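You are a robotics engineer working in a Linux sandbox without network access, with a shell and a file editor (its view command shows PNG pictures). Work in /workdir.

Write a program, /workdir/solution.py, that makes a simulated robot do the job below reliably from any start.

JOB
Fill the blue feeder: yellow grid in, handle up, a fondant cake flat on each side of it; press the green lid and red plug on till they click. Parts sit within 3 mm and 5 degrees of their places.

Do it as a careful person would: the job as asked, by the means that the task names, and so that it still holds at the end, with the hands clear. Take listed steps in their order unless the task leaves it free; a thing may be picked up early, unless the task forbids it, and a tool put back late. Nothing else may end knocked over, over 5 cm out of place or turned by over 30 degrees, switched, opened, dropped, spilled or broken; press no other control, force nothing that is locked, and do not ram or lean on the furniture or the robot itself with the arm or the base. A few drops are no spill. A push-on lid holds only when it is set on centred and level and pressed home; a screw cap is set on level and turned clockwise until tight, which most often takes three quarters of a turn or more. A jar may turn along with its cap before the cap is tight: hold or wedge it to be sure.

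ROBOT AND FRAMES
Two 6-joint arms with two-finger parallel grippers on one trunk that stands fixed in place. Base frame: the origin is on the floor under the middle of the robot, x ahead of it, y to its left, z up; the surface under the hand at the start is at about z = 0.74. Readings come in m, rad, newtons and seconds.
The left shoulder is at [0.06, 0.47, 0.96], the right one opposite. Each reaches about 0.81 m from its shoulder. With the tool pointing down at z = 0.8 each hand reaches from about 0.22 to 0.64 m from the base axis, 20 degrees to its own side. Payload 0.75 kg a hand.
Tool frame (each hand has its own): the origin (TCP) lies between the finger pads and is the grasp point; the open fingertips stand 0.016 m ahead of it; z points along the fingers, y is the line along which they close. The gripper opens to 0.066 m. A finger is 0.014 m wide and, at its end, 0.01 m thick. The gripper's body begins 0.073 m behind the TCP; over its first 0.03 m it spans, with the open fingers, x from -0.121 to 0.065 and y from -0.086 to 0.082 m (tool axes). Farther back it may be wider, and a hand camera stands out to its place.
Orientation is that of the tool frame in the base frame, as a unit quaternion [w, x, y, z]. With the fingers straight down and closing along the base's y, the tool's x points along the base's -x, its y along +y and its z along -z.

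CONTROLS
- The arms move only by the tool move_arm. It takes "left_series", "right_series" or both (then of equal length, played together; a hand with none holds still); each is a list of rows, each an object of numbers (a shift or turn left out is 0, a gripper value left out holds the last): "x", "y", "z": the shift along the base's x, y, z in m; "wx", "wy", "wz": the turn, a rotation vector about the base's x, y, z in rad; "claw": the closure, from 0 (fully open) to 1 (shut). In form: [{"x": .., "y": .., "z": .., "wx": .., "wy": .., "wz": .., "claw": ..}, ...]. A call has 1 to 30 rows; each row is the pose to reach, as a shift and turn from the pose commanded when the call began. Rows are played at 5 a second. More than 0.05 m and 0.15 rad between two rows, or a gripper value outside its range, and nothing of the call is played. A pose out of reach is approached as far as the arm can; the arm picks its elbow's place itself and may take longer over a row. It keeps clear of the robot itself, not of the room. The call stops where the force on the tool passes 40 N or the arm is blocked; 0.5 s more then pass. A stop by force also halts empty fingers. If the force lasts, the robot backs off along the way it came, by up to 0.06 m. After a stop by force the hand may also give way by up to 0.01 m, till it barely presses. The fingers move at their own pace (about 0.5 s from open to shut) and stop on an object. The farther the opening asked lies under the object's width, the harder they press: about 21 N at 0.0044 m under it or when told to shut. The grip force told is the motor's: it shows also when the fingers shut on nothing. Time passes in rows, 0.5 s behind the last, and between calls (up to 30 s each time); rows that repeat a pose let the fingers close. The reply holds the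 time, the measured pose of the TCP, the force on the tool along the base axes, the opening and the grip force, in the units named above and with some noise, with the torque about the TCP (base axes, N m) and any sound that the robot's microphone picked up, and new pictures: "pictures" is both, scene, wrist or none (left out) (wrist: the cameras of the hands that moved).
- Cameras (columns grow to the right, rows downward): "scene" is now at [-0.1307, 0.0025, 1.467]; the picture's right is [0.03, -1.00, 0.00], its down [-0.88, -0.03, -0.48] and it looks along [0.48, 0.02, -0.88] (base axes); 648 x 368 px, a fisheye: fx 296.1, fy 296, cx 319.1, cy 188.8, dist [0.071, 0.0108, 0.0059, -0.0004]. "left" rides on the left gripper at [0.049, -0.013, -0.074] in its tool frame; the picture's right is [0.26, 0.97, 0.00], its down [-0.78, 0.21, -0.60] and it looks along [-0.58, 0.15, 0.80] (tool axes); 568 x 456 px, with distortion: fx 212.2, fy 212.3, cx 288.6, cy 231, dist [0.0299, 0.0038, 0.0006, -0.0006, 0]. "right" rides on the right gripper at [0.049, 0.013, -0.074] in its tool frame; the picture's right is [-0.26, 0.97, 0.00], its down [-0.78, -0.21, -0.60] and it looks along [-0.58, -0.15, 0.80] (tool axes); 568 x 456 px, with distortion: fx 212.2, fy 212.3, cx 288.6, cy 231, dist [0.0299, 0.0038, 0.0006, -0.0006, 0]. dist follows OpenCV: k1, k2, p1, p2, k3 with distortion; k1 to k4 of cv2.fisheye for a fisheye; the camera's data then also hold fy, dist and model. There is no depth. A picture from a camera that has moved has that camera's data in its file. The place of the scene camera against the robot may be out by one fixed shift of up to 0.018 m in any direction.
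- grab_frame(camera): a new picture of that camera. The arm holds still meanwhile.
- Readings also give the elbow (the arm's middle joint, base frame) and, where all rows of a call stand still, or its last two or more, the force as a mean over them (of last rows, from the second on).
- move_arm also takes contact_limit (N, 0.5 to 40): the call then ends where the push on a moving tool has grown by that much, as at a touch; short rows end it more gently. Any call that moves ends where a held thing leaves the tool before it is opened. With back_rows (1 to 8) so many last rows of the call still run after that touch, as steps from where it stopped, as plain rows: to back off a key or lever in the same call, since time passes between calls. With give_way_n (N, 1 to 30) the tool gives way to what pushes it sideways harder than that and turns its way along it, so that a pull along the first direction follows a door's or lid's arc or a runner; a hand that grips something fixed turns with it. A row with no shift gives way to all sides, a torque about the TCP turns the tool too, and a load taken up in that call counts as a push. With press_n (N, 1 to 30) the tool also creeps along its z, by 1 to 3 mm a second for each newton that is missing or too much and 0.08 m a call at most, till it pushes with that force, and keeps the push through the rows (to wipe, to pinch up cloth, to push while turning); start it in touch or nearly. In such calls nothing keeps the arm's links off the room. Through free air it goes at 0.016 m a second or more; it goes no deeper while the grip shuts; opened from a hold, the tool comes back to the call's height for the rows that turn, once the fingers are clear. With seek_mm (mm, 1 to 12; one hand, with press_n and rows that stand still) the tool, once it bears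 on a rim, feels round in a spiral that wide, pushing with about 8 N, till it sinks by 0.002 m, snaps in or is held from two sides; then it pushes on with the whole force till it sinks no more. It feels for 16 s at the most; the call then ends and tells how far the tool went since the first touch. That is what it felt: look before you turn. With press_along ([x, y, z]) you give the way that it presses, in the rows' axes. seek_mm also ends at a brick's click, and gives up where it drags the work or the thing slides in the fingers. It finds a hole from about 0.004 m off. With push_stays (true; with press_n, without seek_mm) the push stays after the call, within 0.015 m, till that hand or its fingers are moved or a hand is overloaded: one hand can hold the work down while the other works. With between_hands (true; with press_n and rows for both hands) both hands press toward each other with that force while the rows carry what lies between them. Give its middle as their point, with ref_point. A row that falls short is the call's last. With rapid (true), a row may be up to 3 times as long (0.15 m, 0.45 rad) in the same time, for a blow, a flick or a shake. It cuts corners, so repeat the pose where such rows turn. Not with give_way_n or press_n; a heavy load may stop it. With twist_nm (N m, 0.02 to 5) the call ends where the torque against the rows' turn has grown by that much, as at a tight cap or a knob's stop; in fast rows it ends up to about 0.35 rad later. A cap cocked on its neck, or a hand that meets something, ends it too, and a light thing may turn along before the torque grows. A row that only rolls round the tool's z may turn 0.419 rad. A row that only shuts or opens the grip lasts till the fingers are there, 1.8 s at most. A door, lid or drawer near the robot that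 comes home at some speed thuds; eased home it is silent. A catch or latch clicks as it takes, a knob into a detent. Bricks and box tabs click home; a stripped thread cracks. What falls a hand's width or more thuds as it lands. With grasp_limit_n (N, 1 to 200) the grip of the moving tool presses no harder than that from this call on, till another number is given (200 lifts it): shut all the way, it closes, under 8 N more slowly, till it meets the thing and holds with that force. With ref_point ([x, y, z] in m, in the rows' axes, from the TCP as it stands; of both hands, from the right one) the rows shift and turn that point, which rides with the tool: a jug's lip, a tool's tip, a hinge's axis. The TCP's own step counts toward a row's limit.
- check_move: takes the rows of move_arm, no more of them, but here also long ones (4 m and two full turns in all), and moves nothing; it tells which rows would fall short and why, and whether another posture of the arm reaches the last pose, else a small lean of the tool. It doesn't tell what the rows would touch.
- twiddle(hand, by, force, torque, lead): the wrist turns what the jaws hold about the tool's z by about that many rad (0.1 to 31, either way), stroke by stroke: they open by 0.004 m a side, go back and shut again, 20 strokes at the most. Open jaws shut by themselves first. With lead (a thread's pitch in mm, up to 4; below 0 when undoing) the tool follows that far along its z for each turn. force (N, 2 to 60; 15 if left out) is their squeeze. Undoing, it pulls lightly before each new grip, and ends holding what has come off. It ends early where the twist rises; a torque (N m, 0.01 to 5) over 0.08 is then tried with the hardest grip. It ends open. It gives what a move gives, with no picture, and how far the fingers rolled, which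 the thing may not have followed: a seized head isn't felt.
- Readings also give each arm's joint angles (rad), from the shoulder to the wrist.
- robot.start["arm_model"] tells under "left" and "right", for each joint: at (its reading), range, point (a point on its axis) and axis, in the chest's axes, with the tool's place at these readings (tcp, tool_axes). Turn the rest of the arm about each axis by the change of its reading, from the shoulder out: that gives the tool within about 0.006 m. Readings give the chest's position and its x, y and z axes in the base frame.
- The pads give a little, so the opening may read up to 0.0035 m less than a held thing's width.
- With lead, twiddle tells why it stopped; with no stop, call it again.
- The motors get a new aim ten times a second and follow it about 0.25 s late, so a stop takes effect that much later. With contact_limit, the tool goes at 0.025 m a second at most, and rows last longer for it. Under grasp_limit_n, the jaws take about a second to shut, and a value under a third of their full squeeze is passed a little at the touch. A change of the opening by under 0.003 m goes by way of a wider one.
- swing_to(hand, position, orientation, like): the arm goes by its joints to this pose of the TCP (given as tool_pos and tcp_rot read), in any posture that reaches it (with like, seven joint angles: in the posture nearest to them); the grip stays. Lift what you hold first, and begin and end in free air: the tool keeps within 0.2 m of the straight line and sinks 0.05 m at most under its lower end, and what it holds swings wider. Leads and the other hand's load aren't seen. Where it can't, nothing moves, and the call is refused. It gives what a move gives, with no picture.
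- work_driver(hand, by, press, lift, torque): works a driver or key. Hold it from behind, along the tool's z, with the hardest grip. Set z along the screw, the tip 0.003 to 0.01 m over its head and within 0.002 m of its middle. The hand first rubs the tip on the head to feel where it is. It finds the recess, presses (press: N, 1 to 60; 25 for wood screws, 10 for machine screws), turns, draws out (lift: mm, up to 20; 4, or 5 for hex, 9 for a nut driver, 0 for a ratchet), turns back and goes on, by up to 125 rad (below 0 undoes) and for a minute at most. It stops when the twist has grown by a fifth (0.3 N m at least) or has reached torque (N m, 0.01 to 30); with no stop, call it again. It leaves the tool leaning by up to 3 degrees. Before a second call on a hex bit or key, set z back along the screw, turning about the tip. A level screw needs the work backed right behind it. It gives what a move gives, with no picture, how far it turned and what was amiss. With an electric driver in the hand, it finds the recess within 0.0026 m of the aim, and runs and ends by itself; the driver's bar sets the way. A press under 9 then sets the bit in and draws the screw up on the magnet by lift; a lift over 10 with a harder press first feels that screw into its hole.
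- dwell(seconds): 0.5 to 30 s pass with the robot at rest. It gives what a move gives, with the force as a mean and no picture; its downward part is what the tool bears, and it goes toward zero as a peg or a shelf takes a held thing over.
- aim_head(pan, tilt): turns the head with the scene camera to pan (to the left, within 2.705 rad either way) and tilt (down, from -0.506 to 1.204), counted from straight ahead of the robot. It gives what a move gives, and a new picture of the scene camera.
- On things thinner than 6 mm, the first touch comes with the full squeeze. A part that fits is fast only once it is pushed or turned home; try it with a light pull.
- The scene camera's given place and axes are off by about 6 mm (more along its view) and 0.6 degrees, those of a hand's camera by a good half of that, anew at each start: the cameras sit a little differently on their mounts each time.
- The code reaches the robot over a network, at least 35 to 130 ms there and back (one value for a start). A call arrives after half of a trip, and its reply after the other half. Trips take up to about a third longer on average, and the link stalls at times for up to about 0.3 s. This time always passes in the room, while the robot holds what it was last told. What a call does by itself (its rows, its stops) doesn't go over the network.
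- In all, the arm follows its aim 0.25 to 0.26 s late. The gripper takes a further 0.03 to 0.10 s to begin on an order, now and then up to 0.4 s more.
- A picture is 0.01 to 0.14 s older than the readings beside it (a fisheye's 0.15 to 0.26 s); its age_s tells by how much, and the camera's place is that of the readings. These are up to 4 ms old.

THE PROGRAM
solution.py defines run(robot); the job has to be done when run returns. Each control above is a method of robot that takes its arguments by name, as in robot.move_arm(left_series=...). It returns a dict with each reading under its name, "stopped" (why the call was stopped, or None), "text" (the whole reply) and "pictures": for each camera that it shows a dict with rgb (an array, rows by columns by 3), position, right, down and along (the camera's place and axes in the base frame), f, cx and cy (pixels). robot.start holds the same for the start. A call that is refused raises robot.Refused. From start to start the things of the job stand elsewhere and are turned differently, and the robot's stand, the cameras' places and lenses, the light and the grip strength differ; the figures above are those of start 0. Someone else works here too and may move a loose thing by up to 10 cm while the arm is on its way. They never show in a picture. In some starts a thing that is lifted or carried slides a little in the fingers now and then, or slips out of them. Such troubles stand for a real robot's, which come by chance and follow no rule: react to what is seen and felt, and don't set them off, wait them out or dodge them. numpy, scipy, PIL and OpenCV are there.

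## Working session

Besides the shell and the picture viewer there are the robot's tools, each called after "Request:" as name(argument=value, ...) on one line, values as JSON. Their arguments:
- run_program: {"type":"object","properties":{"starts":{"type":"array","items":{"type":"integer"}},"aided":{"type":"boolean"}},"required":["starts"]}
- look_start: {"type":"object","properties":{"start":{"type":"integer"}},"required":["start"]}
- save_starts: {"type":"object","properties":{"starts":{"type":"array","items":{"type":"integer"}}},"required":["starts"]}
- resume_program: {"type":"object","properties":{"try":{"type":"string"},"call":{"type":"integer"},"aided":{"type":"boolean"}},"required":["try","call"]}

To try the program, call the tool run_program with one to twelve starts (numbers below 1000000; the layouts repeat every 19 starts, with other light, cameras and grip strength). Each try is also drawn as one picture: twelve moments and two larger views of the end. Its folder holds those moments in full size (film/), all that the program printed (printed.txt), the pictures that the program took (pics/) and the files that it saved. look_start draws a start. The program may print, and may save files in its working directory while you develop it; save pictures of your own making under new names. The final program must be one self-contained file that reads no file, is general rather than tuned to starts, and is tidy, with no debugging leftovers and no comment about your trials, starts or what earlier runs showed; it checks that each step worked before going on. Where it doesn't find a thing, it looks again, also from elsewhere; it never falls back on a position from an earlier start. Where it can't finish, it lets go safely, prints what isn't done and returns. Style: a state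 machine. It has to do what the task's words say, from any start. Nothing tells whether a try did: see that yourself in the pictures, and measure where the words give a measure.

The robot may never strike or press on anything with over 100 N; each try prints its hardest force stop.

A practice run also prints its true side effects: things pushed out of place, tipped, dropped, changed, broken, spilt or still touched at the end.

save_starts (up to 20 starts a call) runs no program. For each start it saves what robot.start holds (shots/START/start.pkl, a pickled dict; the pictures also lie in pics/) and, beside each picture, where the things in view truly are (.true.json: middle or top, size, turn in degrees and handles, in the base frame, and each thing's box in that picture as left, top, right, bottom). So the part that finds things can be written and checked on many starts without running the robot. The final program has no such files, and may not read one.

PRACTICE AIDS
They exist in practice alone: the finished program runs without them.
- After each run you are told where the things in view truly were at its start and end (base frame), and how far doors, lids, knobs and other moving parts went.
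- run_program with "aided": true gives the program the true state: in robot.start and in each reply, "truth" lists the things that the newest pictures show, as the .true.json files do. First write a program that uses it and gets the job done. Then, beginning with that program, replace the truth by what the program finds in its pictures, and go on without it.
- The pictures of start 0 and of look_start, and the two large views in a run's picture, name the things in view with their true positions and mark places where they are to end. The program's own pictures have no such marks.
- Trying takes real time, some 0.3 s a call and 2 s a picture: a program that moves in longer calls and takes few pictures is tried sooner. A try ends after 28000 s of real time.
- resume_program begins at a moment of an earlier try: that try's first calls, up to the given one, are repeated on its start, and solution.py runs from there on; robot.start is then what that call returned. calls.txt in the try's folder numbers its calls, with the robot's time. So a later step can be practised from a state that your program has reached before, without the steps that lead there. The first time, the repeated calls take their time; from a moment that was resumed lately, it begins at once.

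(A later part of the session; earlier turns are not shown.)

```bash
cd /workdir && cat dev/p7_plan.py dev/p8_rig.py
```

```text
# ------------------------------------------------------------------ planning

Step = collections.namedtuple('Step', 'part host seats round grip_height grip_width entry drop')
CAKE_SEATS = [flat_pose(0, side * 31.5 * MM, 6.7 * MM) for side in (-1, 1)]
STEPS = (
    Step(GRID, FEEDER, [flat_pose(0, 0, 4 * MM)], False, 32 * MM, 4 * MM, 50 * MM, 0),
    *(Step(cake, FEEDER, CAKE_SEATS, False, 35 * MM, 42 * MM, 47.3 * MM, 22 * MM) for cake in CAKES),
    Step(LID, FEEDER, [flat_pose(0, 0, 46 * MM)], False, 21 * MM, 37 * MM, 8 * MM, 0),
    Step(PLUG, LID, [flat_pose(0, 0, 20 * MM)], True, 18 * MM, 30 * MM, 8 * MM, 0),
)
Plan = collections.namedtuple('Plan', 'cost side grip seat')
PLATFORM_EDGE, PLATFORM_TOP = 0.185, 0.835
BACK_OF_BENCH, BACK_HEIGHT = 0.68, 1.0
CLUTTER_HEIGHT = 0.022


def hand_rotation(heading, tilt):
    """Fingers down, leaning by tilt toward the heading, with the camera behind them."""
    return turn(UP * heading) @ turn([0, -tilt, 0]) @ np.diag([-1.0, 1.0, -1.0])


def hand_balls(opening):
    """Balls (x, y, z, radius) that enclose a hand from a little behind its fingertips, in its frame."""
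    half = opening / MM / 2
    chains = [((0, side * (half + 7), -20, 10), (0, side * (half + 14), -65, 18), 3) for side in (-1, 1)] + [
        ((-4, -68, -102, 20), (-4, 68, -102, 20), 5), ((42, 0, -100, 21), (-55, 0, -120, 25), 2),
        ((-98, 0, -115, 30), (-4, 0, -140, 42), 2), ((-4, 0, -175, 40), (-4, 0, -210, 40), 2)]
    return np.vstack([np.linspace(*chain) for chain in chains]) * MM


def moved_balls(place, balls):
    return np.c_[apply(place, balls[:, :3]), balls[:, 3]]


def gap_between(balls, others):
    return (np.linalg.norm(balls[:, None, :3] - others[:, :3], axis=2) - balls[:, 3:] - others[:, 3]).min()


class Planner:
    """Chooses grips, viewpoints and paths from what is believed of the scene."""

    def __init__(self, belief):
        self.belief, self.arms = belief, belief.arms

    def strain(self, side, joints):
        """How awkward a posture is; infinite if the arm can't work in it."""
        if joints is None:
            return np.inf
        arm = self.arms[side]
        stretch = np.linalg.norm(arm.wrist(arm.forward(joints)) - arm.shoulder)
        margin = min((joints - arm.limits[:, 0]).min(), (arm.limits[:, 1] - joints).min())
        if stretch > 0.598 or joints[4] < 0.22 or margin < 0.05:
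            return np.inf
        excess = np.array([(stretch - 0.55) / 0.02, (0.6 - joints[4]) / 0.15, (0.3 - margin) / 0.1])
        return (np.maximum(excess, 0) ** 2).sum() + 0.3 * joints[3] ** 2

    def balls(self, side, joints, opening=OPEN):
        """Balls round a hand, its forearm and what it holds."""
        arm, hand = self.arms[side], self.belief.hand_at(side, joints)
        forearm = np.linspace(arm.wrist(arm.forward(joints)), arm.elbow(joints), 6)[1:]
        groups = [moved_balls(hand, hand_balls(opening)), np.c_[forearm, np.full(5, 0.042)]]
        for name in self.belief.held_by(side):
            shape = SHAPES[name]
            base = [(x * shape.half_length, y * shape.half_width, 0, 0) for x in (-1, 0, 1) for y in (-1, 0, 1)]
            groups.append(moved_balls(hand @ self.belief.values[name], np.array(base)))
        return np.vstack(groups)

    def obstacles(self, without=()):
        """The parts that no hand holds, as (base frame to box frame, half sizes)."""
        return [(inverse(self.belief.place(name) @ pose(UP * SHAPES[name].height / 2)),
                 np.array([SHAPES[name].half_length, SHAPES[name].half_width, SHAPES[name].height / 2]))
                for name in self.belief.known() if self.belief.parents[name] not in SIDES and name not in without]

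    @staticmethod
    def gap(balls, obstacles, floor=TABLE):
        """The least distance from the balls to the obstacles, the table and the robot's own platform."""
        centres = balls[:, :3]
        gaps = [centres[:, 2] - floor, np.maximum(centres[:, 0] - PLATFORM_EDGE, centres[:, 2] - PLATFORM_TOP)]
        for to_box, half in obstacles:
            beyond = np.abs(apply(to_box, centres)) - half
            gaps.append(np.linalg.norm(np.maximum(beyond, 0), axis=1) + np.minimum(beyond.max(1), 0))
        return (np.min(gaps, axis=0) - balls[:, 3]).min()

    @staticmethod
    def overhang(balls):
        """How far the balls reach to the back of the bench, where tall things may stand."""
        return max(0.0, np.minimum(balls[:, 0] - BACK_OF_BENCH, BACK_HEIGHT - balls[:, 2]).max() + 0.03)

    def effort(self, side, hand, opening, obstacles, rise):
        """The cost of working with the hand at that pose and of coming down to it from above."""
        cost = max(self.strain(side, self.belief.joints_for(side, raised(hand, up))) for up in (0, rise))
        if np.isfinite(cost):
            balls = moved_balls(hand, hand_balls(opening))
            gap = self.gap(balls[[1, 2, *range(4, len(balls))]], obstacles)
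            cost += (max(0, 0.02 - gap) / 0.005) ** 2 + (self.overhang(balls) / 0.02) ** 2 if gap > 0 else np.inf
        return cost

    def pick_cost(self, step, side, grip, obstacles):
        tilt = np.arcsin(grip[2, 0])
        hand = self.belief.place(step.part) @ grip
        return (tilt / (14 * DEG)) ** 2 + self.effort(side, hand, step.grip_width + 0.016, obstacles, 0.06)

    def seat_cost(self, step, side, grip, seat, obstacles):
        hand = raised(self.belief.place(step.host) @ seat @ grip, step.drop)
        return self.effort(side, hand, step.grip_width, obstacles, step.entry + 0.03 - step.drop)

    def cost(self, step, plan):
        obstacles = self.obstacles([step.part])
        return (self.pick_cost(step, plan.side, plan.grip, obstacles)
                + self.seat_cost(step, plan.side, plan.grip, plan.seat, obstacles))

    def best_turn(self, step, side, grip, seat, obstacles):
        """Of the seat's equivalent turns, the easiest with this grip. Returns its cost and the turned seat."""
        seats = [seat @ flat_pose(0, 0, 0, yaw * DEG) for yaw in range(0, 360, 20 if step.round else 180)]
        return min(((self.seat_cost(step, side, grip, seat, obstacles), seat) for seat in seats),
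                   key=lambda option: option[0])

    def plan(self, step, seat):
        """The easiest way to take a part to a seat with one grip; its side is None if there is none."""
        obstacles = self.obstacles([step.part])
        headings = range(0, 360, 15 if step.part in (LID, PLUG) else 180)
        best = Plan(np.inf, None, None, None)
        for tilt, side in itertools.product((0, 10, -10, *range(15, 60, 5), -20), SIDES):
            grips = [pose(UP * step.grip_height, hand_rotation(heading * DEG, tilt * DEG)) for heading in headings]
            picks = [self.pick_cost(step, side, grip, obstacles) for grip in grips if (tilt / 14) ** 2 < best.cost]
            for index in np.argsort(picks)[:1 if step.round else None]:
                if picks[index] < best.cost:
                    cost, turned = self.best_turn(step, side, grips[index], seat, obstacles)
                    if picks[index] + cost < best.cost:
                        best = Plan(picks[index] + cost, side, grips[index], turned)
        return best

    def viewpoint(self, side, target, others):
        """Joints from which that hand's camera sees round the target, clear of the other arm's balls; or None."""
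        centre, obstacles, options = target[:3, 3], self.obstacles(), []
        rim = apply(target, [(x, y, 0) for x in (-0.058, 0, 0.058) for y in (-0.066, 0, 0.066)])
        for distance, elevation, heading in itertools.product((0.22, 0.26, 0.3, 0.35), (32, 42, 52), range(0, 360, 15)):
            elevation, heading = elevation * DEG, heading * DEG
            eye = centre - distance * turn(UP * heading) @ [np.cos(elevation), 0, -np.sin(elevation)]
            rotation = hand_rotation(heading, 76 * DEG - elevation)
            joints = self.belief.joints_for(side, pose(eye - rotation @ self.belief.mounts[side][:3, 3], rotation))
            cost = 0.3 * self.strain(side, joints)
            if np.isfinite(cost):
                balls = self.balls(side, joints)
                room = min(gap_between(balls, others), self.gap(balls, obstacles, TABLE + CLUTTER_HEIGHT))
                if room > 0.035 and not self.overhang(balls):
                    lines = np.linspace(eye, rim, 20)[:-2, :, None]
                    hidden = (np.linalg.norm(lines - others[:, :3], axis=3) < others[:, 3]).any((0, 2)).mean()
                    cost += (distance / 0.12) ** 2 + 8 * hidden + (max(0, 0.06 - room) / 0.015) ** 2
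                    cost += np.cos(2 * (heading - yaw_of(target))) ** 2 + abs(elevation / DEG - 42) / 15
                    options.append((cost + (np.abs(joints - self.arms[side].joints).max() > 0.15), joints))
        return min(options, key=lambda option: option[0])[1] if options else None

    def lifted(self, side, path):
        """The path, lifted at the shoulder wherever it would come near something on the bench."""
        obstacles, shoulder, lifts = self.obstacles(), np.eye(6)[1], np.zeros(len(path))
        for index, joints in enumerate(path):
            while lifts[index] < 0.7:
                balls = self.balls(side, joints - shoulder * lifts[index])
                if self.gap(balls, obstacles, TABLE + CLUTTER_HEIGHT) > 0.022 and self.overhang(balls) < 0.015:
                    break
                lifts[index] += 0.015
        apart = np.abs(np.subtract.outer(np.arange(len(path)), np.arange(len(path))))
        lifts = (lifts - 0.025 * np.maximum(apart - 1, 0)).max(1)
        return [*(path - np.outer(lifts, shoulder)), path[-1]]

    def route(self, side, goal):
        """A path in joints to the goal, swung outward at the waist if the other arm is in the way; or None."""
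        start, partner = self.arms[side].joints, self.balls(other(side), self.arms[other(side)].joints)

        def room(joints):
            return gap_between(self.balls(side, joints), partner)

        def swung(joints, angle):
            return joints - np.eye(6)[0] * np.clip(joints[0] + 0.3, 0, angle)

        if room(goal) < 0.025:
            return None
        needed = min(0.04, room(start) - 0.004, room(goal) - 0.004)
        for leave, arrive in sorted(itertools.product((0, 0.3, 0.7), repeat=2), key=sum):
            corners = [start, swung(start, leave), swung(goal, arrive), goal]
            legs = [np.linspace(a, b, int(np.ceil(np.abs(b - a).max() / 0.06)), endpoint=False)
                    for a, b in zip(corners, corners[1:])]
            path = self.lifted(side, np.vstack([*legs, goal]))
            if min(map(room, path)) > needed:
                return path
        return None

# ------------------------------------------------------------------ moving and looking

class Trouble(Exception):
    """Something that makes the present try at a step pointless."""


class Rig:
    """Moves the arms by their joints, making up for friction, and keeps the belief up to date."""

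    ROW = np.array([0.025, 0.09])  # the longest shift and turn of a row

    def __init__(self, robot):
        self.robot = robot
        self.arms = {side: Arm(side, robot.start) for side in SIDES}
        self.belief = Belief(self.arms)
        self.planner = Planner(self.belief)
        self.whites, self.views, self.calibrated = {}, {}, set()
        self.clicks = 0
        self._take(robot.start)
        self.belief.set_scene_camera(self.views['scene'].read_pose)
        self.calibrate()

    def _take(self, reply):
        for side, arm in self.arms.items():
            before = arm.joints
            arm.read(reply)
            self.belief.arm_moved(side, arm.joints - before)
        self.views = {camera: View(picture, self.whites.get(camera))
                      for camera, picture in (reply.get('pictures') or {}).items()}
        self.whites.update({camera: view.white for camera, view in self.views.items()})
        self.clicks += bool(re.search('heard:.*(snap|click)', reply['text']))
        return reply

    def calibrate(self):
        """Finds where the hand cameras sit, if that isn't known yet and the newest pictures show it."""
        for side in set(SIDES) & set(self.views) - self.calibrated:
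            mount = calibrate_mount(self.views[side], side, self.arms[side].opening)
            trace('mount', side, mount is not None)  #dev
            if mount is not None:
                self.belief.set_mount(side, mount)
                self.calibrated.add(side)

    def aim_head(self, pan, tilt):
        self._take(self.robot.aim_head(pan=pan, tilt=tilt))
        self.belief.set_scene_camera(self.views['scene'].read_pose)

    # -- moving

    def _command(self, side, aims, slack=0.045):
        """Commands these joints, one row each."""
        arm = self.arms[side]
        origin = arm.forward(arm.joints + arm.play)
        for first in range(0, len(aims), 30):
            tools = [arm.forward(aim) for aim in aims[first:first + 30]]
            rows = [dict(zip(('x', 'y', 'z', 'wx', 'wy', 'wz'), map(float, difference(tool, origin))))
                    for tool in tools]
            stopped = self._take(self.robot.move_arm(**{side + '_series': rows}))['stopped']
            origin = tools[-1]
            arm.play = aims[first:first + 30][-1] - arm.joints
            if stopped or np.linalg.norm(origin[:3, 3] - arm.forward(arm.joints)[:3, 3]) > slack:
                arm.play, arm.ways = arm.play * (not stopped), np.zeros(6)
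                raise Trouble(stopped or f'the {side} arm fell short')

    def follow(self, side, path, pace=1.0):
        """Takes the arm through these readings of its joints, to within a few millimetres."""
        arm = self.arms[side]
        joints, play, aims = arm.joints, arm.play, []
        for goal in path:
            change = goal - joints
            lead = np.where(np.abs(change) > 1e-3, np.sign(change) * PLAY, play)
            step = difference(arm.forward(goal + lead), arm.forward(joints + play))
            count = np.ceil(max(*np.linalg.norm(step.reshape(2, 3), axis=1) / self.ROW / pace,
                                np.abs(change).max() / 0.12, 1))
            aims += list(np.linspace(joints + play, goal + lead, int(count) + 1)[1:])
            joints, play = goal, lead
        last = aims[-2] if len(aims) > 1 else arm.joints + arm.play
        self._command(side, aims[:-1] + [0.25 * last + 0.75 * aims[-1], aims[-1]])
        arm.play, arm.ways = play, np.sign(play)

    def joints_for(self, side, hand):
        joints = self.belief.joints_for(side, hand)
        if joints is None:
            raise Trouble(f'a pose is out of reach of the {side} hand')
        return joints

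    def glide(self, side, hand):
        """Takes the hand to a pose along a straight line."""
        start = self.belief.place(side)
        step = difference(hand, start)
        parts = np.linspace(0, 1, 2 + int(np.linalg.norm(step[:3]) / 0.02))[1:]
        self.follow(side, [self.joints_for(side, nudged(start, step * part)) for part in parts], 0.5)

    def rise(self, side, height):
        """Lifts the hand: straight up if the arm reaches there, else by the shoulder."""
        above = raised(self.belief.place(side), height)
        if self.belief.joints_for(side, above) is None:
            self.follow(side, [self.arms[side].joints - np.eye(6)[1] * height / 0.6], 0.5)
        else:
            self.glide(side, above)

    def steer(self, side, name, goal, tolerance):
        """Lowers a hand, or the part that it holds, onto a pose in short steps, till it is there or bears on something.

        The wrist makes up for the way the shoulder and the elbow stick and slip.
        """
        arm, commanded = self.arms[side], self.belief.place(name)[2, 3]
        steps = []  #dev
        for _ in range(30):
            here = self.belief.place(name)
            miss = difference(goal, here)
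            steps.append(f'{sideways(miss) / MM:.1f}/{-miss[2] / MM:.0f}')  #dev
            down = min(-miss[2], 4 * MM) * (-miss[2] > 1.5 * MM and sideways(miss) < 2.5 * tolerance)
            if (not down and sideways(miss) < tolerance) or commanded < here[2, 3] - 18 * MM:
                break
            change = self.joints_for(side, raised(self.belief.place(side), -down)) - arm.joints
            change[3:] += 0.9 * np.linalg.solve(arm.slopes(here)[[0, 1, 5], 3:], miss[[0, 1, 5]])
            ways = np.sign(change) * (np.abs(change) > 1e-3)
            kick, arm.ways = 0.7 * PLAY * (ways - arm.ways), ways
            self._command(side, [arm.joints + arm.play + change + kick])
            commanded -= down
        trace('   steer', *steps, show(difference(self.belief.place(name), goal)))  #dev

    def bring(self, side, name, goal, tolerance):
        """Brings a hand, or the part that it holds, to a pose from above."""
        for _ in range(2):
            miss = difference(goal, self.belief.place(name))
            if sideways(miss) > 3 * MM or leaning(miss) > 1.8 * DEG or miss[2] > 2.5 * MM:
                height = np.clip(-miss[2] - 10 * MM, 9 * MM, None)
                self.glide(side, raised(goal, height) @ inverse(self.belief.place(name)) @ self.belief.place(side))
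        self.steer(side, name, goal, tolerance)

    def travel(self, side, goal):
        """Goes round the parts and the other arm to a posture; an empty other hand makes way if it must."""
        path = self.planner.route(side, goal)
        if path is None and not self.belief.held_by(other(side)):
            self.park(other(side))
            path = self.planner.route(side, goal)
        if path is None:
            raise Trouble('the arms are in each other\'s way')
        self.follow(side, path)

    def park(self, side):
        sign = 1 if side == 'left' else -1
        goal = self.joints_for(side, pose((0.36, 0.55 * sign, 0.98), hand_rotation(-sign * 30 * DEG, 0)))
        if np.abs(goal - self.arms[side].joints).max() > 0.15:
            path = self.planner.route(side, goal)
            if path is None:
                raise Trouble('the arms are in each other\'s way')
            self.follow(side, path)

    def set_opening(self, side, opening):
        if abs(opening - self.arms[side].opening) > 1 * MM:
            self._take(self.robot.move_arm(**{side + '_series': [{'claw': float(np.clip(1 - opening / OPEN, 0, 1))}]}))

    def press(self, side, force):
        """Pushes straight down by commanding the joints as far ahead as that force bends them, and eases off again."""
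        arm = self.arms[side]
        resting = arm.joints + arm.play
        bend = -force * arm.slopes(self.belief.place(side))[2] / STIFFNESS
        shares = np.linspace(0, 1, 9)
        self._command(side, [resting + bend * share for share in (*shares[1:], 1, 1, 1)], slack=np.inf)
        trace('   press', force, LOG[-1][2][side + '_contact_force'], LOG[-1][2][side + '_tool_pos'], show(difference(arm.forward(arm.joints), arm.forward(resting))))  #dev
        self._command(side, list(np.linspace(resting + bend, arm.joints, 7)[1:]), slack=np.inf)
        arm.ways = np.zeros(6)
        trace('   eased', LOG[-1][2][side + '_contact_force'], LOG[-1][2][side + '_tool_pos'])  #dev

    # -- looking

    def snap(self, cameras):
        """Takes new pictures with these cameras, the arms at rest."""
        hands = [camera for camera in cameras if camera in SIDES]
        which = 'wrist' if 'scene' not in cameras else 'both' if hands else 'scene'
        rows = {side + '_series': [{'z': 0.0}] for side in hands or SIDES[:1]}
        self._take(self.robot.move_arm(**rows, pictures=which))
        self.belief.loosen('scene', variances(0.1, 0.01))

    def look(self, cameras, *names):
        """Brings the parts up to date from new pictures. Returns those that no camera saw."""
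        self.snap(cameras)
        unseen = list(names)
        for thorough in (False, True):
            for camera, name in itertools.product(cameras, list(unseen)):
                sighting = self.belief.sight(camera, self.views[camera], name, thorough)
                if sighting:
                    self.belief.fuse(camera, name, sighting)
                    unseen = [rest for rest in unseen if rest != name]
                note(camera + '!' * thorough, name, sighting or self.belief.last, self.belief.surprise if sighting else -1)  #dev
        overlay(self, cameras, names)  #dev
        return unseen
```

```bash
cd /workdir && cat dev/p9_job.py
```

```text
# ------------------------------------------------------------------ the job

HEAD_AIMS = ((0.05, 0.95), (0.5, 0.85), (-0.4, 0.85))
RIM = 54 * MM
PRESSES = {LID: (20, 26, 32), PLUG: (10, 16, 24)}
TRIES_PER_STEP, TRIES_PER_GRIP, MOST_STATES = 10, 4, 400


class Job:
    """The state machine. Each state is a method that returns the next state, or None at the end."""

    def __init__(self, robot):
        self.rig, self.refusal = Rig(robot), robot.Refused
        self.belief, self.planner = self.rig.belief, self.rig.planner
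        self.todo, self.seats, self.flaws = list(STEPS), {}, []
        self.step = self.plan = self.origin = None
        self.holding = self.released = self.inspected = False
        self.eyes = []
        self.setbacks = self.setbacks_in_grip = self.clicks_before = 0

    def run(self):
        state = self.survey
        for count in itertools.count():
            trace('==', state.__name__, self.step.part if self.step else '')  #dev
            try:
                state = self.give_up() if count == MOST_STATES else state()
            except (Trouble, self.refusal) as trouble:
                print(f'{state.__name__}: {trouble}')
                trace('TROUBLE', trouble)  #dev
                self.setbacks += 1
                self.setbacks_in_grip += 1
                state = self.recover if self.setbacks < TRIES_PER_STEP else self.give_up
            if state is None:
                break
        undone = self.flaws + [f'the {step.part} is not in its place' for step in self.todo]
        print('Not done: ' + '; '.join(undone) if undone else 'The feeder is filled and shut.')

    # -- where things are and should be

    @property
    def side(self):
        return self.plan.side

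    @property
    def clicked(self):
        return self.step.part in PRESSES and self.rig.clicks > self.clicks_before

    def free_seats(self, step):
        return [seat for seat in step.seats
                if not any(np.allclose(seat[:3, 3], taken[:3, 3]) for taken in self.seats.values())]

    def grip_pose(self, height=0.0):
        return raised(self.belief.place(self.step.part) @ self.plan.grip, height)

    def seat_pose(self, height=0.0):
        return raised(self.belief.place(self.step.host) @ self.plan.seat, height)

    def hand_for(self, place):
        """The pose of the hand at which the held part has that pose."""
        return place @ inverse(self.belief.values[self.step.part])

    def offset(self, height=0.0):
        """The shift and turn of the part from that far above its seat, in its host's axes."""
        in_host = inverse(self.belief.place(self.step.host)) @ self.belief.place(self.step.part)
        offset = difference(in_host, raised(self.plan.seat, height))
        offset[5] *= not self.step.round
        return offset

    def fingertips_over_rim(self):
        hand = inverse(self.belief.place(FEEDER)) @ self.belief.place(self.side)
        return apply(hand, FINGERTIPS)[:, 2].min() - RIM

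    def grip_holds(self):
        opening, width = self.rig.arms[self.side].opening, self.step.grip_width
        return max(1.0 * MM, width - 4.5 * MM) < opening < width + 3 * MM

    # -- looking

    def watch(self, cameras, *names):
        """Looks at parts that have to be in sight for the step to go on."""
        if self.holding and not self.grip_holds():
            raise Trouble(f'the {self.step.part} has left the fingers')
        unseen = self.rig.look(cameras, *names)
        for name in unseen:
            if self.belief.parents[name] not in SIDES:
                self.belief.lose(name)
        if unseen:
            raise Trouble(f'the {unseen[0]} isn\'t where it was')

    def watch_seat(self):
        self.watch(self.eyes, self.step.part, self.step.host)
        trace('   offset', show(self.offset()), 'in hand', show(difference(self.belief.values[self.step.part], inverse(self.plan.grip))), true_offset(self))  #dev

    def lookouts(self):
        """Takes pictures from ever more places, and yields the cameras that took them."""
        rig = self.rig
        rig.snap([*SIDES, 'scene'])
        yield from (*SIDES, 'scene')
        free = [side for side in SIDES if not self.belief.held_by(side)]
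        for side in sorted(SIDES, key=free.__contains__, reverse=True):
            rig.park(side)
        for aim in (*HEAD_AIMS, HEAD_AIMS[0]):
            rig.aim_head(*aim)
            yield 'scene'
        for side in free:
            sign = 1 if side == 'left' else -1
            for x, y in ((0.3, 0.4), (0.5, 0.4), (0.48, 0.15), (0.3, 0.15)):
                heading = np.arctan2(y - 0.47, x) * sign
                rig.travel(side, rig.joints_for(side, pose((x, y * sign, 0.9), hand_rotation(heading, 0))))
                rig.snap([side])
                yield side
            rig.park(side)

    def find(self, *names):
        """Searches for those of the parts whose places aren't known."""
        missing, cameras = [name for name in names if name not in self.belief.known()], self.lookouts()
        while missing:
            camera = next(cameras, None)
            if camera is None:
                raise Trouble(f'the {missing[0]} is nowhere to be seen')
            missing = [name for name in missing if not self.belief.search(camera, self.rig.views[camera], name)]
            trace('   searched', camera, 'missing', missing)  #dev

    def post(self, side, target, keep_clear):
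        """Sets an empty hand where its camera sees the target. Returns whether there is such a place."""
        viewpoint = self.planner.viewpoint(side, target, keep_clear)
        path = None if viewpoint is None else self.planner.route(side, viewpoint)
        if path is None:
            self.rig.park(side)
            return False
        self.rig.set_opening(side, OPEN)
        if np.abs(viewpoint - self.rig.arms[side].joints).max() > 0.03:
            self.rig.follow(side, path)
        return True

    def post_observer(self):
        """Has the free hand look on while the part goes into its seat."""
        rig, side, step = self.rig, self.side, self.step
        postures = [rig.joints_for(side, self.hand_for(self.seat_pose(up))) for up in (step.drop, step.entry + 0.03)]
        holder = np.vstack([self.planner.balls(side, joints) for joints in (*postures, rig.arms[side].joints)])
        posted = self.post(other(side), self.seat_pose(step.entry), holder)
        self.eyes = [side, other(side), 'scene'] if posted else [side, 'scene']

    # -- moving the held part

    def over_seat(self, height):
        """The pose to steer the held part to, that far above its seat. A round part keeps its turn."""
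        goal = self.seat_pose(height)
        spin = difference(self.belief.place(self.step.part), goal)[5] * self.step.round
        return goal @ flat_pose(0, 0, 0, spin)

    def bring_over_seat(self, height, tolerance):
        self.rig.bring(self.side, self.step.part, self.over_seat(height), tolerance)
        self.watch_seat()

    def touched(self):
        """Allows for the part and its host having shifted each other."""
        self.belief.loosen(self.belief.root(self.step.host), variances((1.5, 1.5, 0), (0, 0, 1)))
        self.belief.loosen(self.step.part, variances(0.5, 1))

    # -- states

    def survey(self):
        """Takes the hands out of the head camera's sight and finds the parts."""
        for side in SIDES:
            self.rig.park(side)
        if self.rig.calibrated != set(SIDES):
            self.rig.snap(SIDES)
            self.rig.calibrate()
        self.rig.aim_head(*HEAD_AIMS[0])
        for name in SHAPES:
            self.belief.search('scene', self.rig.views['scene'], name)
        trace('known', self.belief.known())  #dev
        return self.choose

    def choose(self):
        """Picks the next step, and the hand, grip and seat for it. The cakes go in either order."""
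        if not self.todo:
            return self.finish
        steps = [step for step in self.todo if step.seats is self.todo[0].seats]
        self.find(steps[0].host, *(step.part for step in steps))
        ways = [[(self.planner.plan(step, seat), step) for step, seat in zip(steps, seats)]
                for seats in itertools.permutations(self.free_seats(steps[0]))]
        way = min(ways, key=lambda way: sum(min(plan.cost, 1e3) for plan, _ in way))
        plan, self.step = min(way, key=lambda entry: entry[0].cost)
        if plan.side is None:
            print(f'choose: no hand can take the {self.step.part} to its place')
            return self.give_up if self.inspected else self.inspect
        self.plan = plan
        trace('plan', self.step.part, self.side, round(self.plan.cost, 1), 'tilt', round(-np.arcsin(self.plan.grip[2, 0]) / DEG))  #dev
        return self.approach

    def inspect(self):
        """Looks from nearby at a part that seems out of reach, and at its host."""
        self.inspected = True
        for name in (self.step.part, self.step.host):
            place = self.belief.place(name)
            side = SIDES[int(place[1, 3] < 0)]
            self.rig.park(other(side))
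            if self.post(side, place, self.planner.balls(other(side), self.rig.arms[other(side)].joints)):
                self.watch([side, 'scene'], name)
        return self.choose

    def approach(self):
        """Goes above the part, and makes sure that it is still there and that the plan still holds."""
        rig, side, planned = self.rig, self.side, self.grip_pose()
        rig.set_opening(side, self.step.grip_width + 0.02)
        rig.travel(side, rig.joints_for(side, self.grip_pose(0.06)))
        self.watch([side], self.step.part)
        moved = sideways(difference(self.grip_pose(), planned)) > 0.03
        return self.choose if moved or self.planner.cost(self.step, self.plan) > self.plan.cost + 5 else self.reach

    def reach(self):
        """Brings the open fingers down on either side of the part."""
        rig, side, part = self.rig, self.side, self.step.part
        hover = SHAPES[part].height - self.step.grip_height + 16 * MM
        for _ in range(4):
            rig.glide(side, self.grip_pose(hover))
            self.watch([side], part)
            if sideways(difference(self.belief.place(side), self.grip_pose())) < 6 * MM:
                rig.bring(side, side, self.grip_pose(), 1.2 * MM)
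                self.watch([side], part)
                miss = difference(self.belief.place(side), self.grip_pose())
                trace('   grip error', show(miss))  #dev
                if sideways(miss) < 3 * MM and -3.5 * MM < miss[2] < 2.5 * MM:
                    return self.grasp
                rig.rise(side, hover)
        raise Trouble(f'the fingers won\'t come to the {part}')

    def grasp(self):
        """Shuts the fingers, which centre the part between them, and lifts it."""
        rig, side, part = self.rig, self.side, self.step.part
        self.origin, planned = self.belief.place(part), inverse(self.plan.grip)
        rig.set_opening(side, 0)
        trace('   width', rig.arms[side].opening)  #dev
        if not self.grip_holds():
            raise Trouble(f'the fingers missed the {part}')
        shift = difference(inverse(self.belief.place(side)) @ self.origin, planned) * [1, 0, 1, 0, 1, 0]
        spread = variances((1.5, 0.5, 1.5), (1, 2, 2.5 if part == LID else 0.7))
        self.belief.put(part, self.belief.place(side) @ nudged(planned, shift), side, spread)
        self.holding, self.setbacks_in_grip, self.clicks_before = True, 0, rig.clicks
        rig.rise(side, 0.03)
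        self.watch([side], part)
        trace('   in hand', show(difference(self.belief.values[part], planned)))  #dev
        return self.carry

    def carry(self):
        """Takes the part above its seat, with the other hand looking on."""
        rig, side, step = self.rig, self.side, self.step
        self.find(step.host)
        grip = inverse(self.belief.values[step.part])
        cost, seat = self.planner.best_turn(step, side, grip, self.plan.seat, self.planner.obstacles())
        if np.isfinite(cost):
            self.plan = self.plan._replace(seat=seat)
        elif self.setbacks_in_grip:
            return self.set_down
        self.post_observer()
        self.watch(self.eyes, step.host)
        before = rig.arms[other(side)].joints
        rig.travel(side, rig.joints_for(side, self.hand_for(self.seat_pose(step.entry + 0.03))))
        if np.abs(rig.arms[other(side)].joints - before).max() > 0.1:
            self.post_observer()
        self.belief.loosen(step.part, variances(0.3, (0.3, 1.5, 0.3)))
        self.watch_seat()
        return self.carry if sideways(self.offset()) > 0.025 else self.align

    def align(self):
        """Brings the part right above the rim that it has to pass."""
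        cake = self.step.part in CAKES
        tolerance = (1.5 if cake else 0.6) * MM
        for attempt in range(6):
            self.bring_over_seat(self.step.entry + 7 * MM, tolerance)
            offset = self.offset()
            if sideways(offset) < tolerance * (1.4 + 0.2 * attempt) and leaning(offset) < 2 * DEG:
                return self.lower_cake if cake else self.lower
        raise Trouble(f'the {self.step.part} won\'t line up with its place')

    def lower(self):
        """Lowers the part past the rim and, unless it has caught there, all the way."""
        rig, step = self.rig, self.step
        past_rim = max(step.entry - 10 * MM, 0)
        rig.steer(self.side, step.part, self.over_seat(past_rim), 0.7 * MM)
        self.make_sure_not_caught(past_rim)
        if step.part in PRESSES:
            return self.press
        rig.glide(self.side, self.hand_for(self.seat_pose(-3 * MM)))
        self.make_sure_not_caught(0)
        return self.release

    def make_sure_not_caught(self, height):
        self.touched()
        self.watch_seat()
        offset = self.offset(height)
        if offset[2] > 5.5 * MM or sideways(offset) > 3 * MM or leaning(offset) > 3.5 * DEG:
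            raise Trouble(f'the {self.step.part} has caught on the {self.step.host}')

    def lower_cake(self):
        """The fingers don't fit in beside a cake, so it is lowered till their tips are just above the rim."""
        for attempt in range(8):
            self.bring_over_seat(self.offset()[2] - self.fingertips_over_rim() + 4 * MM, 0.5 * MM)
            trace('   tips', round(self.fingertips_over_rim() / MM, 1))  #dev
            if sideways(self.offset()) < (0.7 + 0.1 * attempt) * MM and 1.3 * MM < self.fingertips_over_rim() < 7 * MM:
                return self.release
        raise Trouble(f'the {self.step.part} won\'t come down on its place')

    def press(self):
        """Presses ever harder till the part clicks."""
        for force in PRESSES[self.step.part]:
            if not self.clicked:
                self.rig.press(self.side, force)
                self.touched()
        if not self.clicked:
            raise Trouble(f'the {self.step.part} didn\'t click')
        return self.release

    def release(self):
        """Opens the fingers and takes the hand up."""
        rig, side, step = self.rig, self.side, self.step
        rest = nudged(self.plan.seat, self.offset() * [1, 1, 0, 0, 0, 1] * (step.part in CAKES))
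        self.holding, self.released = False, True
        self.belief.put(step.part, self.belief.place(step.host) @ rest, step.host, variances((1.5, 1.5, 1), (1, 1, 2)))
        self.belief.loosen(self.belief.root(step.host), variances((3, 3, 0), (0, 0, 2)))
        rig.set_opening(side, step.grip_width + 0.016)
        rig.rise(side, 0.07 - step.drop)
        return self.check

    def check(self):
        """Measures how the part has come to rest. A grid that isn't down is taken up again."""
        rig, step = self.rig, self.step
        unseen = step.part in rig.look(self.eyes, step.host, step.part)
        if unseen:
            rig.park(self.side)
            unseen = step.part in rig.look([other(self.side), 'scene'], step.host, step.part)
        offset = self.offset()
        trace('FINAL offset', step.part, show(offset), true_offset(self))  #dev
        in_place = np.linalg.norm(offset[:3]) < 3 * MM and np.linalg.norm(offset[3:]) < 5 * DEG
        self.released = False
        if step.part == GRID and (unseen or not in_place):
            raise Trouble('the grid doesn\'t lie on the feeder\'s floor')
        if not self.clicked and (unseen or not in_place):
            self.flaws.append(f'the {step.part} ' + ('doesn\'t show in its place' if unseen else 'lies off its place'))
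        self.seats[step.part] = self.plan.seat
        self.todo.remove(step)
        self.setbacks, self.inspected = 0, False
        return self.choose

    def recover(self):
        """Gets the hand clear after a setback, and goes on from whatever it still holds."""
        if self.plan is None:
            return self.choose
        rig, side, part = self.rig, self.side, self.step.part
        if self.holding and self.clicked:
            return self.release
        if self.holding and not self.grip_holds():
            self.holding = False
            self.belief.put(part, self.belief.place(part), None, variances(20, 20))
            self.belief.lose(part)
        if not self.holding and rig.arms[side].opening < self.step.grip_width + 2 * MM:
            rig.set_opening(side, self.step.grip_width + 0.012)
        underside = self.belief.place(part if self.holding else side)[2, 3]
        if underside < TABLE + 0.1:
            rig.rise(side, TABLE + 0.11 - underside)
        if not self.holding:
            return self.check if self.released else self.choose
        self.belief.cov += self.belief.leeway(part)
        self.watch([side], part)
        return self.carry if self.setbacks_in_grip < TRIES_PER_GRIP else self.set_down

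    def set_down(self):
        """Puts the held part back where it came from."""
        rig, side, part = self.rig, self.side, self.step.part
        rig.travel(side, rig.joints_for(side, self.hand_for(raised(self.origin, 0.04))))
        rig.bring(side, part, raised(self.origin, -2 * MM), 2 * MM)
        rig.set_opening(side, self.step.grip_width + 0.02)
        self.holding = False
        self.belief.put(part, self.origin, None, variances((4, 4, 0.1), (0.1, 0.1, 4)))
        rig.rise(side, 0.06)
        return self.choose

    def give_up(self):
        """Lets go safely."""
        try:
            if self.holding and self.clicked:
                self.release()
            elif self.holding and self.grip_holds():
                self.set_down()
            self.finish()
        except (Trouble, self.refusal) as trouble:
            print(f'give_up: {trouble}')

    def finish(self):
        for side in sorted(SIDES, key=lambda side: self.plan is not None and side != self.side):
            self.rig.park(side)


def run(robot):
    Job(robot).run()
```

```bash
cd /workdir && cat dev/t11.py; cat dev/lib.py; ls; python3 dev/t11.py 016_start22 2>&1 | tail -60
```

```text
exec(open('/workdir/dev/lib.py').read())
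# pure trims: executed wrist change (from the tool's position) against commanded
R=[]
for run in sys.argv[1:]:
  log=pickle.load(open(f'runs/{run}/log.pkl','rb'))
  for side in SIDES:
    arm=Arm(side,log[0][2]); prev=None
    for i in range(1,len(log)):
        name,kw,rep,ex=log[i]; rows=kw.get(side+'_series'); q0=arm.joints; arm.read(rep)
        if not rows or 'belief' in ex or 'claw' in rows[0] or kw.get('pictures'): continue
        d=np.array([rows[-1].get(k,0) for k in ('x','y','z','wx','wy','wz')])
        qc=arm.solve(nudged(arm.forward(q0),d)); qb=arm.solve(arm.forward(q0))
        if qc is None or qb is None or len(rows)>1: prev=None; continue
        c=qc-qb; J=arm.slopes(arm.forward(arm.joints))
        got=np.linalg.solve(J[[0,1,5],3:],(np.r_[np.array(rep[side+'_tool_pos'])-log[i-1][2][side+'_tool_pos'],difference(arm.forward(arm.joints),arm.forward(q0))[3:]])[[0,1,5]])
        if prev is not None and abs(c[1])<2e-3: R.append((c[3:],prev[0],prev[1],got))
        prev=(c[3:],got)
C,P,PG,G=(np.array(x)*1e3 for x in zip(*R)); print(len(C))
for j in range(3):
    rev=np.sign(C[:,j])!=np.sign(P[:,j]); s=np.sign(C[:,j])
    for nm,m in (('rev',rev),('same',~rev)):
        x=(C[:,j]*s)[m]; y=(G[:,j]*s)[m]; o=np.argsort(x)
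        print(j,nm,' '.join(f'{a:.0f}>{b:.0f}' for a,b in zip(x[o],y[o])))
    A=np.c_[C[:,j],P[:,j],PG[:,j],s]; c=np.linalg.lstsq(A,G[:,j],rcond=None)[0]; print('  fit got = cmd,prevcmd,prevgot,sign',c,'resid',(A@c-G[:,j]).std())
import sys,pickle,json,time,glob
for f in ('p1_geom','p2_shapes','p2b_parts','p3_view','p4_search','p5_arm','p6_belief','p7_plan'): exec(compile(open(f'/workdir/dev/{f}.py').read(),f,'exec'))
sys.path.insert(0,"/workdir/dev"); from mont import *
np.set_printoptions(precision=2,suppress=True,linewidth=200)
TN={'fondant feeder':FEEDER,'bee grid':GRID,'feeder lid':LID,'vent plug':PLUG,'fondant cake':'cake'}
def draw(view,bodies,s=2,g=.8):
    im=cv2.resize((255*(view.rgb/255)**g).astype(np.uint8),None,fx=s,fy=s,interpolation=cv2.INTER_CUBIC)
    for i in range(len(bodies)):
        try: pts,px,n,k=expected_edges(view,bodies,i)
        except Exception: continue
        for p,kk in zip(px,k): cv2.circle(im,tuple(np.round(((p+.5)*s-.5)*8).astype(int)),7,[(255,0,255),(0,255,255),(255,0,0)][kk],-1,cv2.LINE_AA,3)
    return im
def restore(log,i,j=None):
    """belief as after look i (arms read from call j)"""
    arms={h:Arm(h,log[0][2]) for h in SIDES}; B=Belief(arms)
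    for a in arms.values(): a.read(log[i if j is None else j][2])
    B.values,B.parents,B.mounts,B.cov=pickle.loads(log[i][3]['belief'])
    return B
def show(d): return '[' + ' '.join('%.1f' % v for v in np.r_[d[:3] / MM, d[3:] / DEG]) + ']'
dev
dev_bak1
dev_bak2
my
pics
runs
shots
solution.py
start0
77
0 rev 0>-4 0>-0 1>1 3>-11 3>-0 3>-3 3>-5 4>-3 5>-0 5>5 7>1 7>9 7>-0 7>3 7>5 8>-0 8>1 8>6 8>5 8>2 8>6 9>2 9>7 9>7 9>-0 9>4 9>6 10>2 10>7 10>6 10>6 10>8 11>10 11>11 12>3 12>18 12>13 13>9 13>9 13>16 13>13 13>5 14>14 14>8 16>11 16>16 18>17
0 same 0>1 0>4 1>1 1>2 2>-1 2>0 2>1 2>7 2>-1 2>6 3>7 3>3 3>-0 3>2 3>-0 3>13 3>16 3>2 4>6 4>5 4>0 4>14 5>11 5>0 6>6 7>2 7>3 7>1 8>1 14>19
  fit got = cmd,prevcmd,prevgot,sign [ 0.82  0.34 -0.29 -1.37] resid 4.272685752452158
1 rev 1>-2 3>0 4>-0 5>-0 7>6 9>12 9>-1 10>5 10>-1 10>8 11>13 11>1 11>-1 11>5 11>8 11>-2 11>-0 12>1 12>2 12>-0 12>7 12>13 12>3 13>-0 13>4 13>-0 13>3 13>3 13>3 13>4 13>20 13>6 14>13 14>5 14>2 14>4 14>10 15>5 15>8 17>14 17>6 17>19 18>10 19>10 21>22 23>20
1 same 0>12 1>5 2>1 2>8 2>7 2>4 2>11 2>4 2>4 2>15 3>6 3>7 3>3 3>6 3>9 3>7 3>7 3>7 4>8 4>3 4>-0 4>10 4>8 4>-0 4>6 4>10 5>3 5>12 6>8 7>3 7>5
  fit got = cmd,prevcmd,prevgot,sign [ 0.42  0.39 -0.3   1.14] resid 4.646097227075484
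2 rev 1>-1 2>-2 2>-0 2>-4 3>5 3>-8 3>3 3>-5 3>-1 4>5 5>2 5>7 6>5 7>-4 7>3 7>8 7>6 7>8 7>6 8>8 8>14 8>-2 8>-5 8>-1 8>4 9>-2 9>6 9>5 9>5 9>1 10>4 10>12 10>6 10>8 10>7 10>5 10>7 10>10 10>12 11>10 12>10 12>6 12>12 12>4 13>16 13>3 15>8 15>15 15>18 16>11 17>18 22>26
2 same 1>5 1>1 1>19 2>-1 3>2 3>11 3>7 3>0 3>7 4>0 4>0 4>-0 4>11 4>8 4>2 4>7 4>6 4>6 4>-2 5>6 5>1 5>2 7>3 8>13 10>7
  fit got = cmd,prevcmd,prevgot,sign [ 0.92  0.23 -0.11 -1.02] resid 4.760599419606675
```

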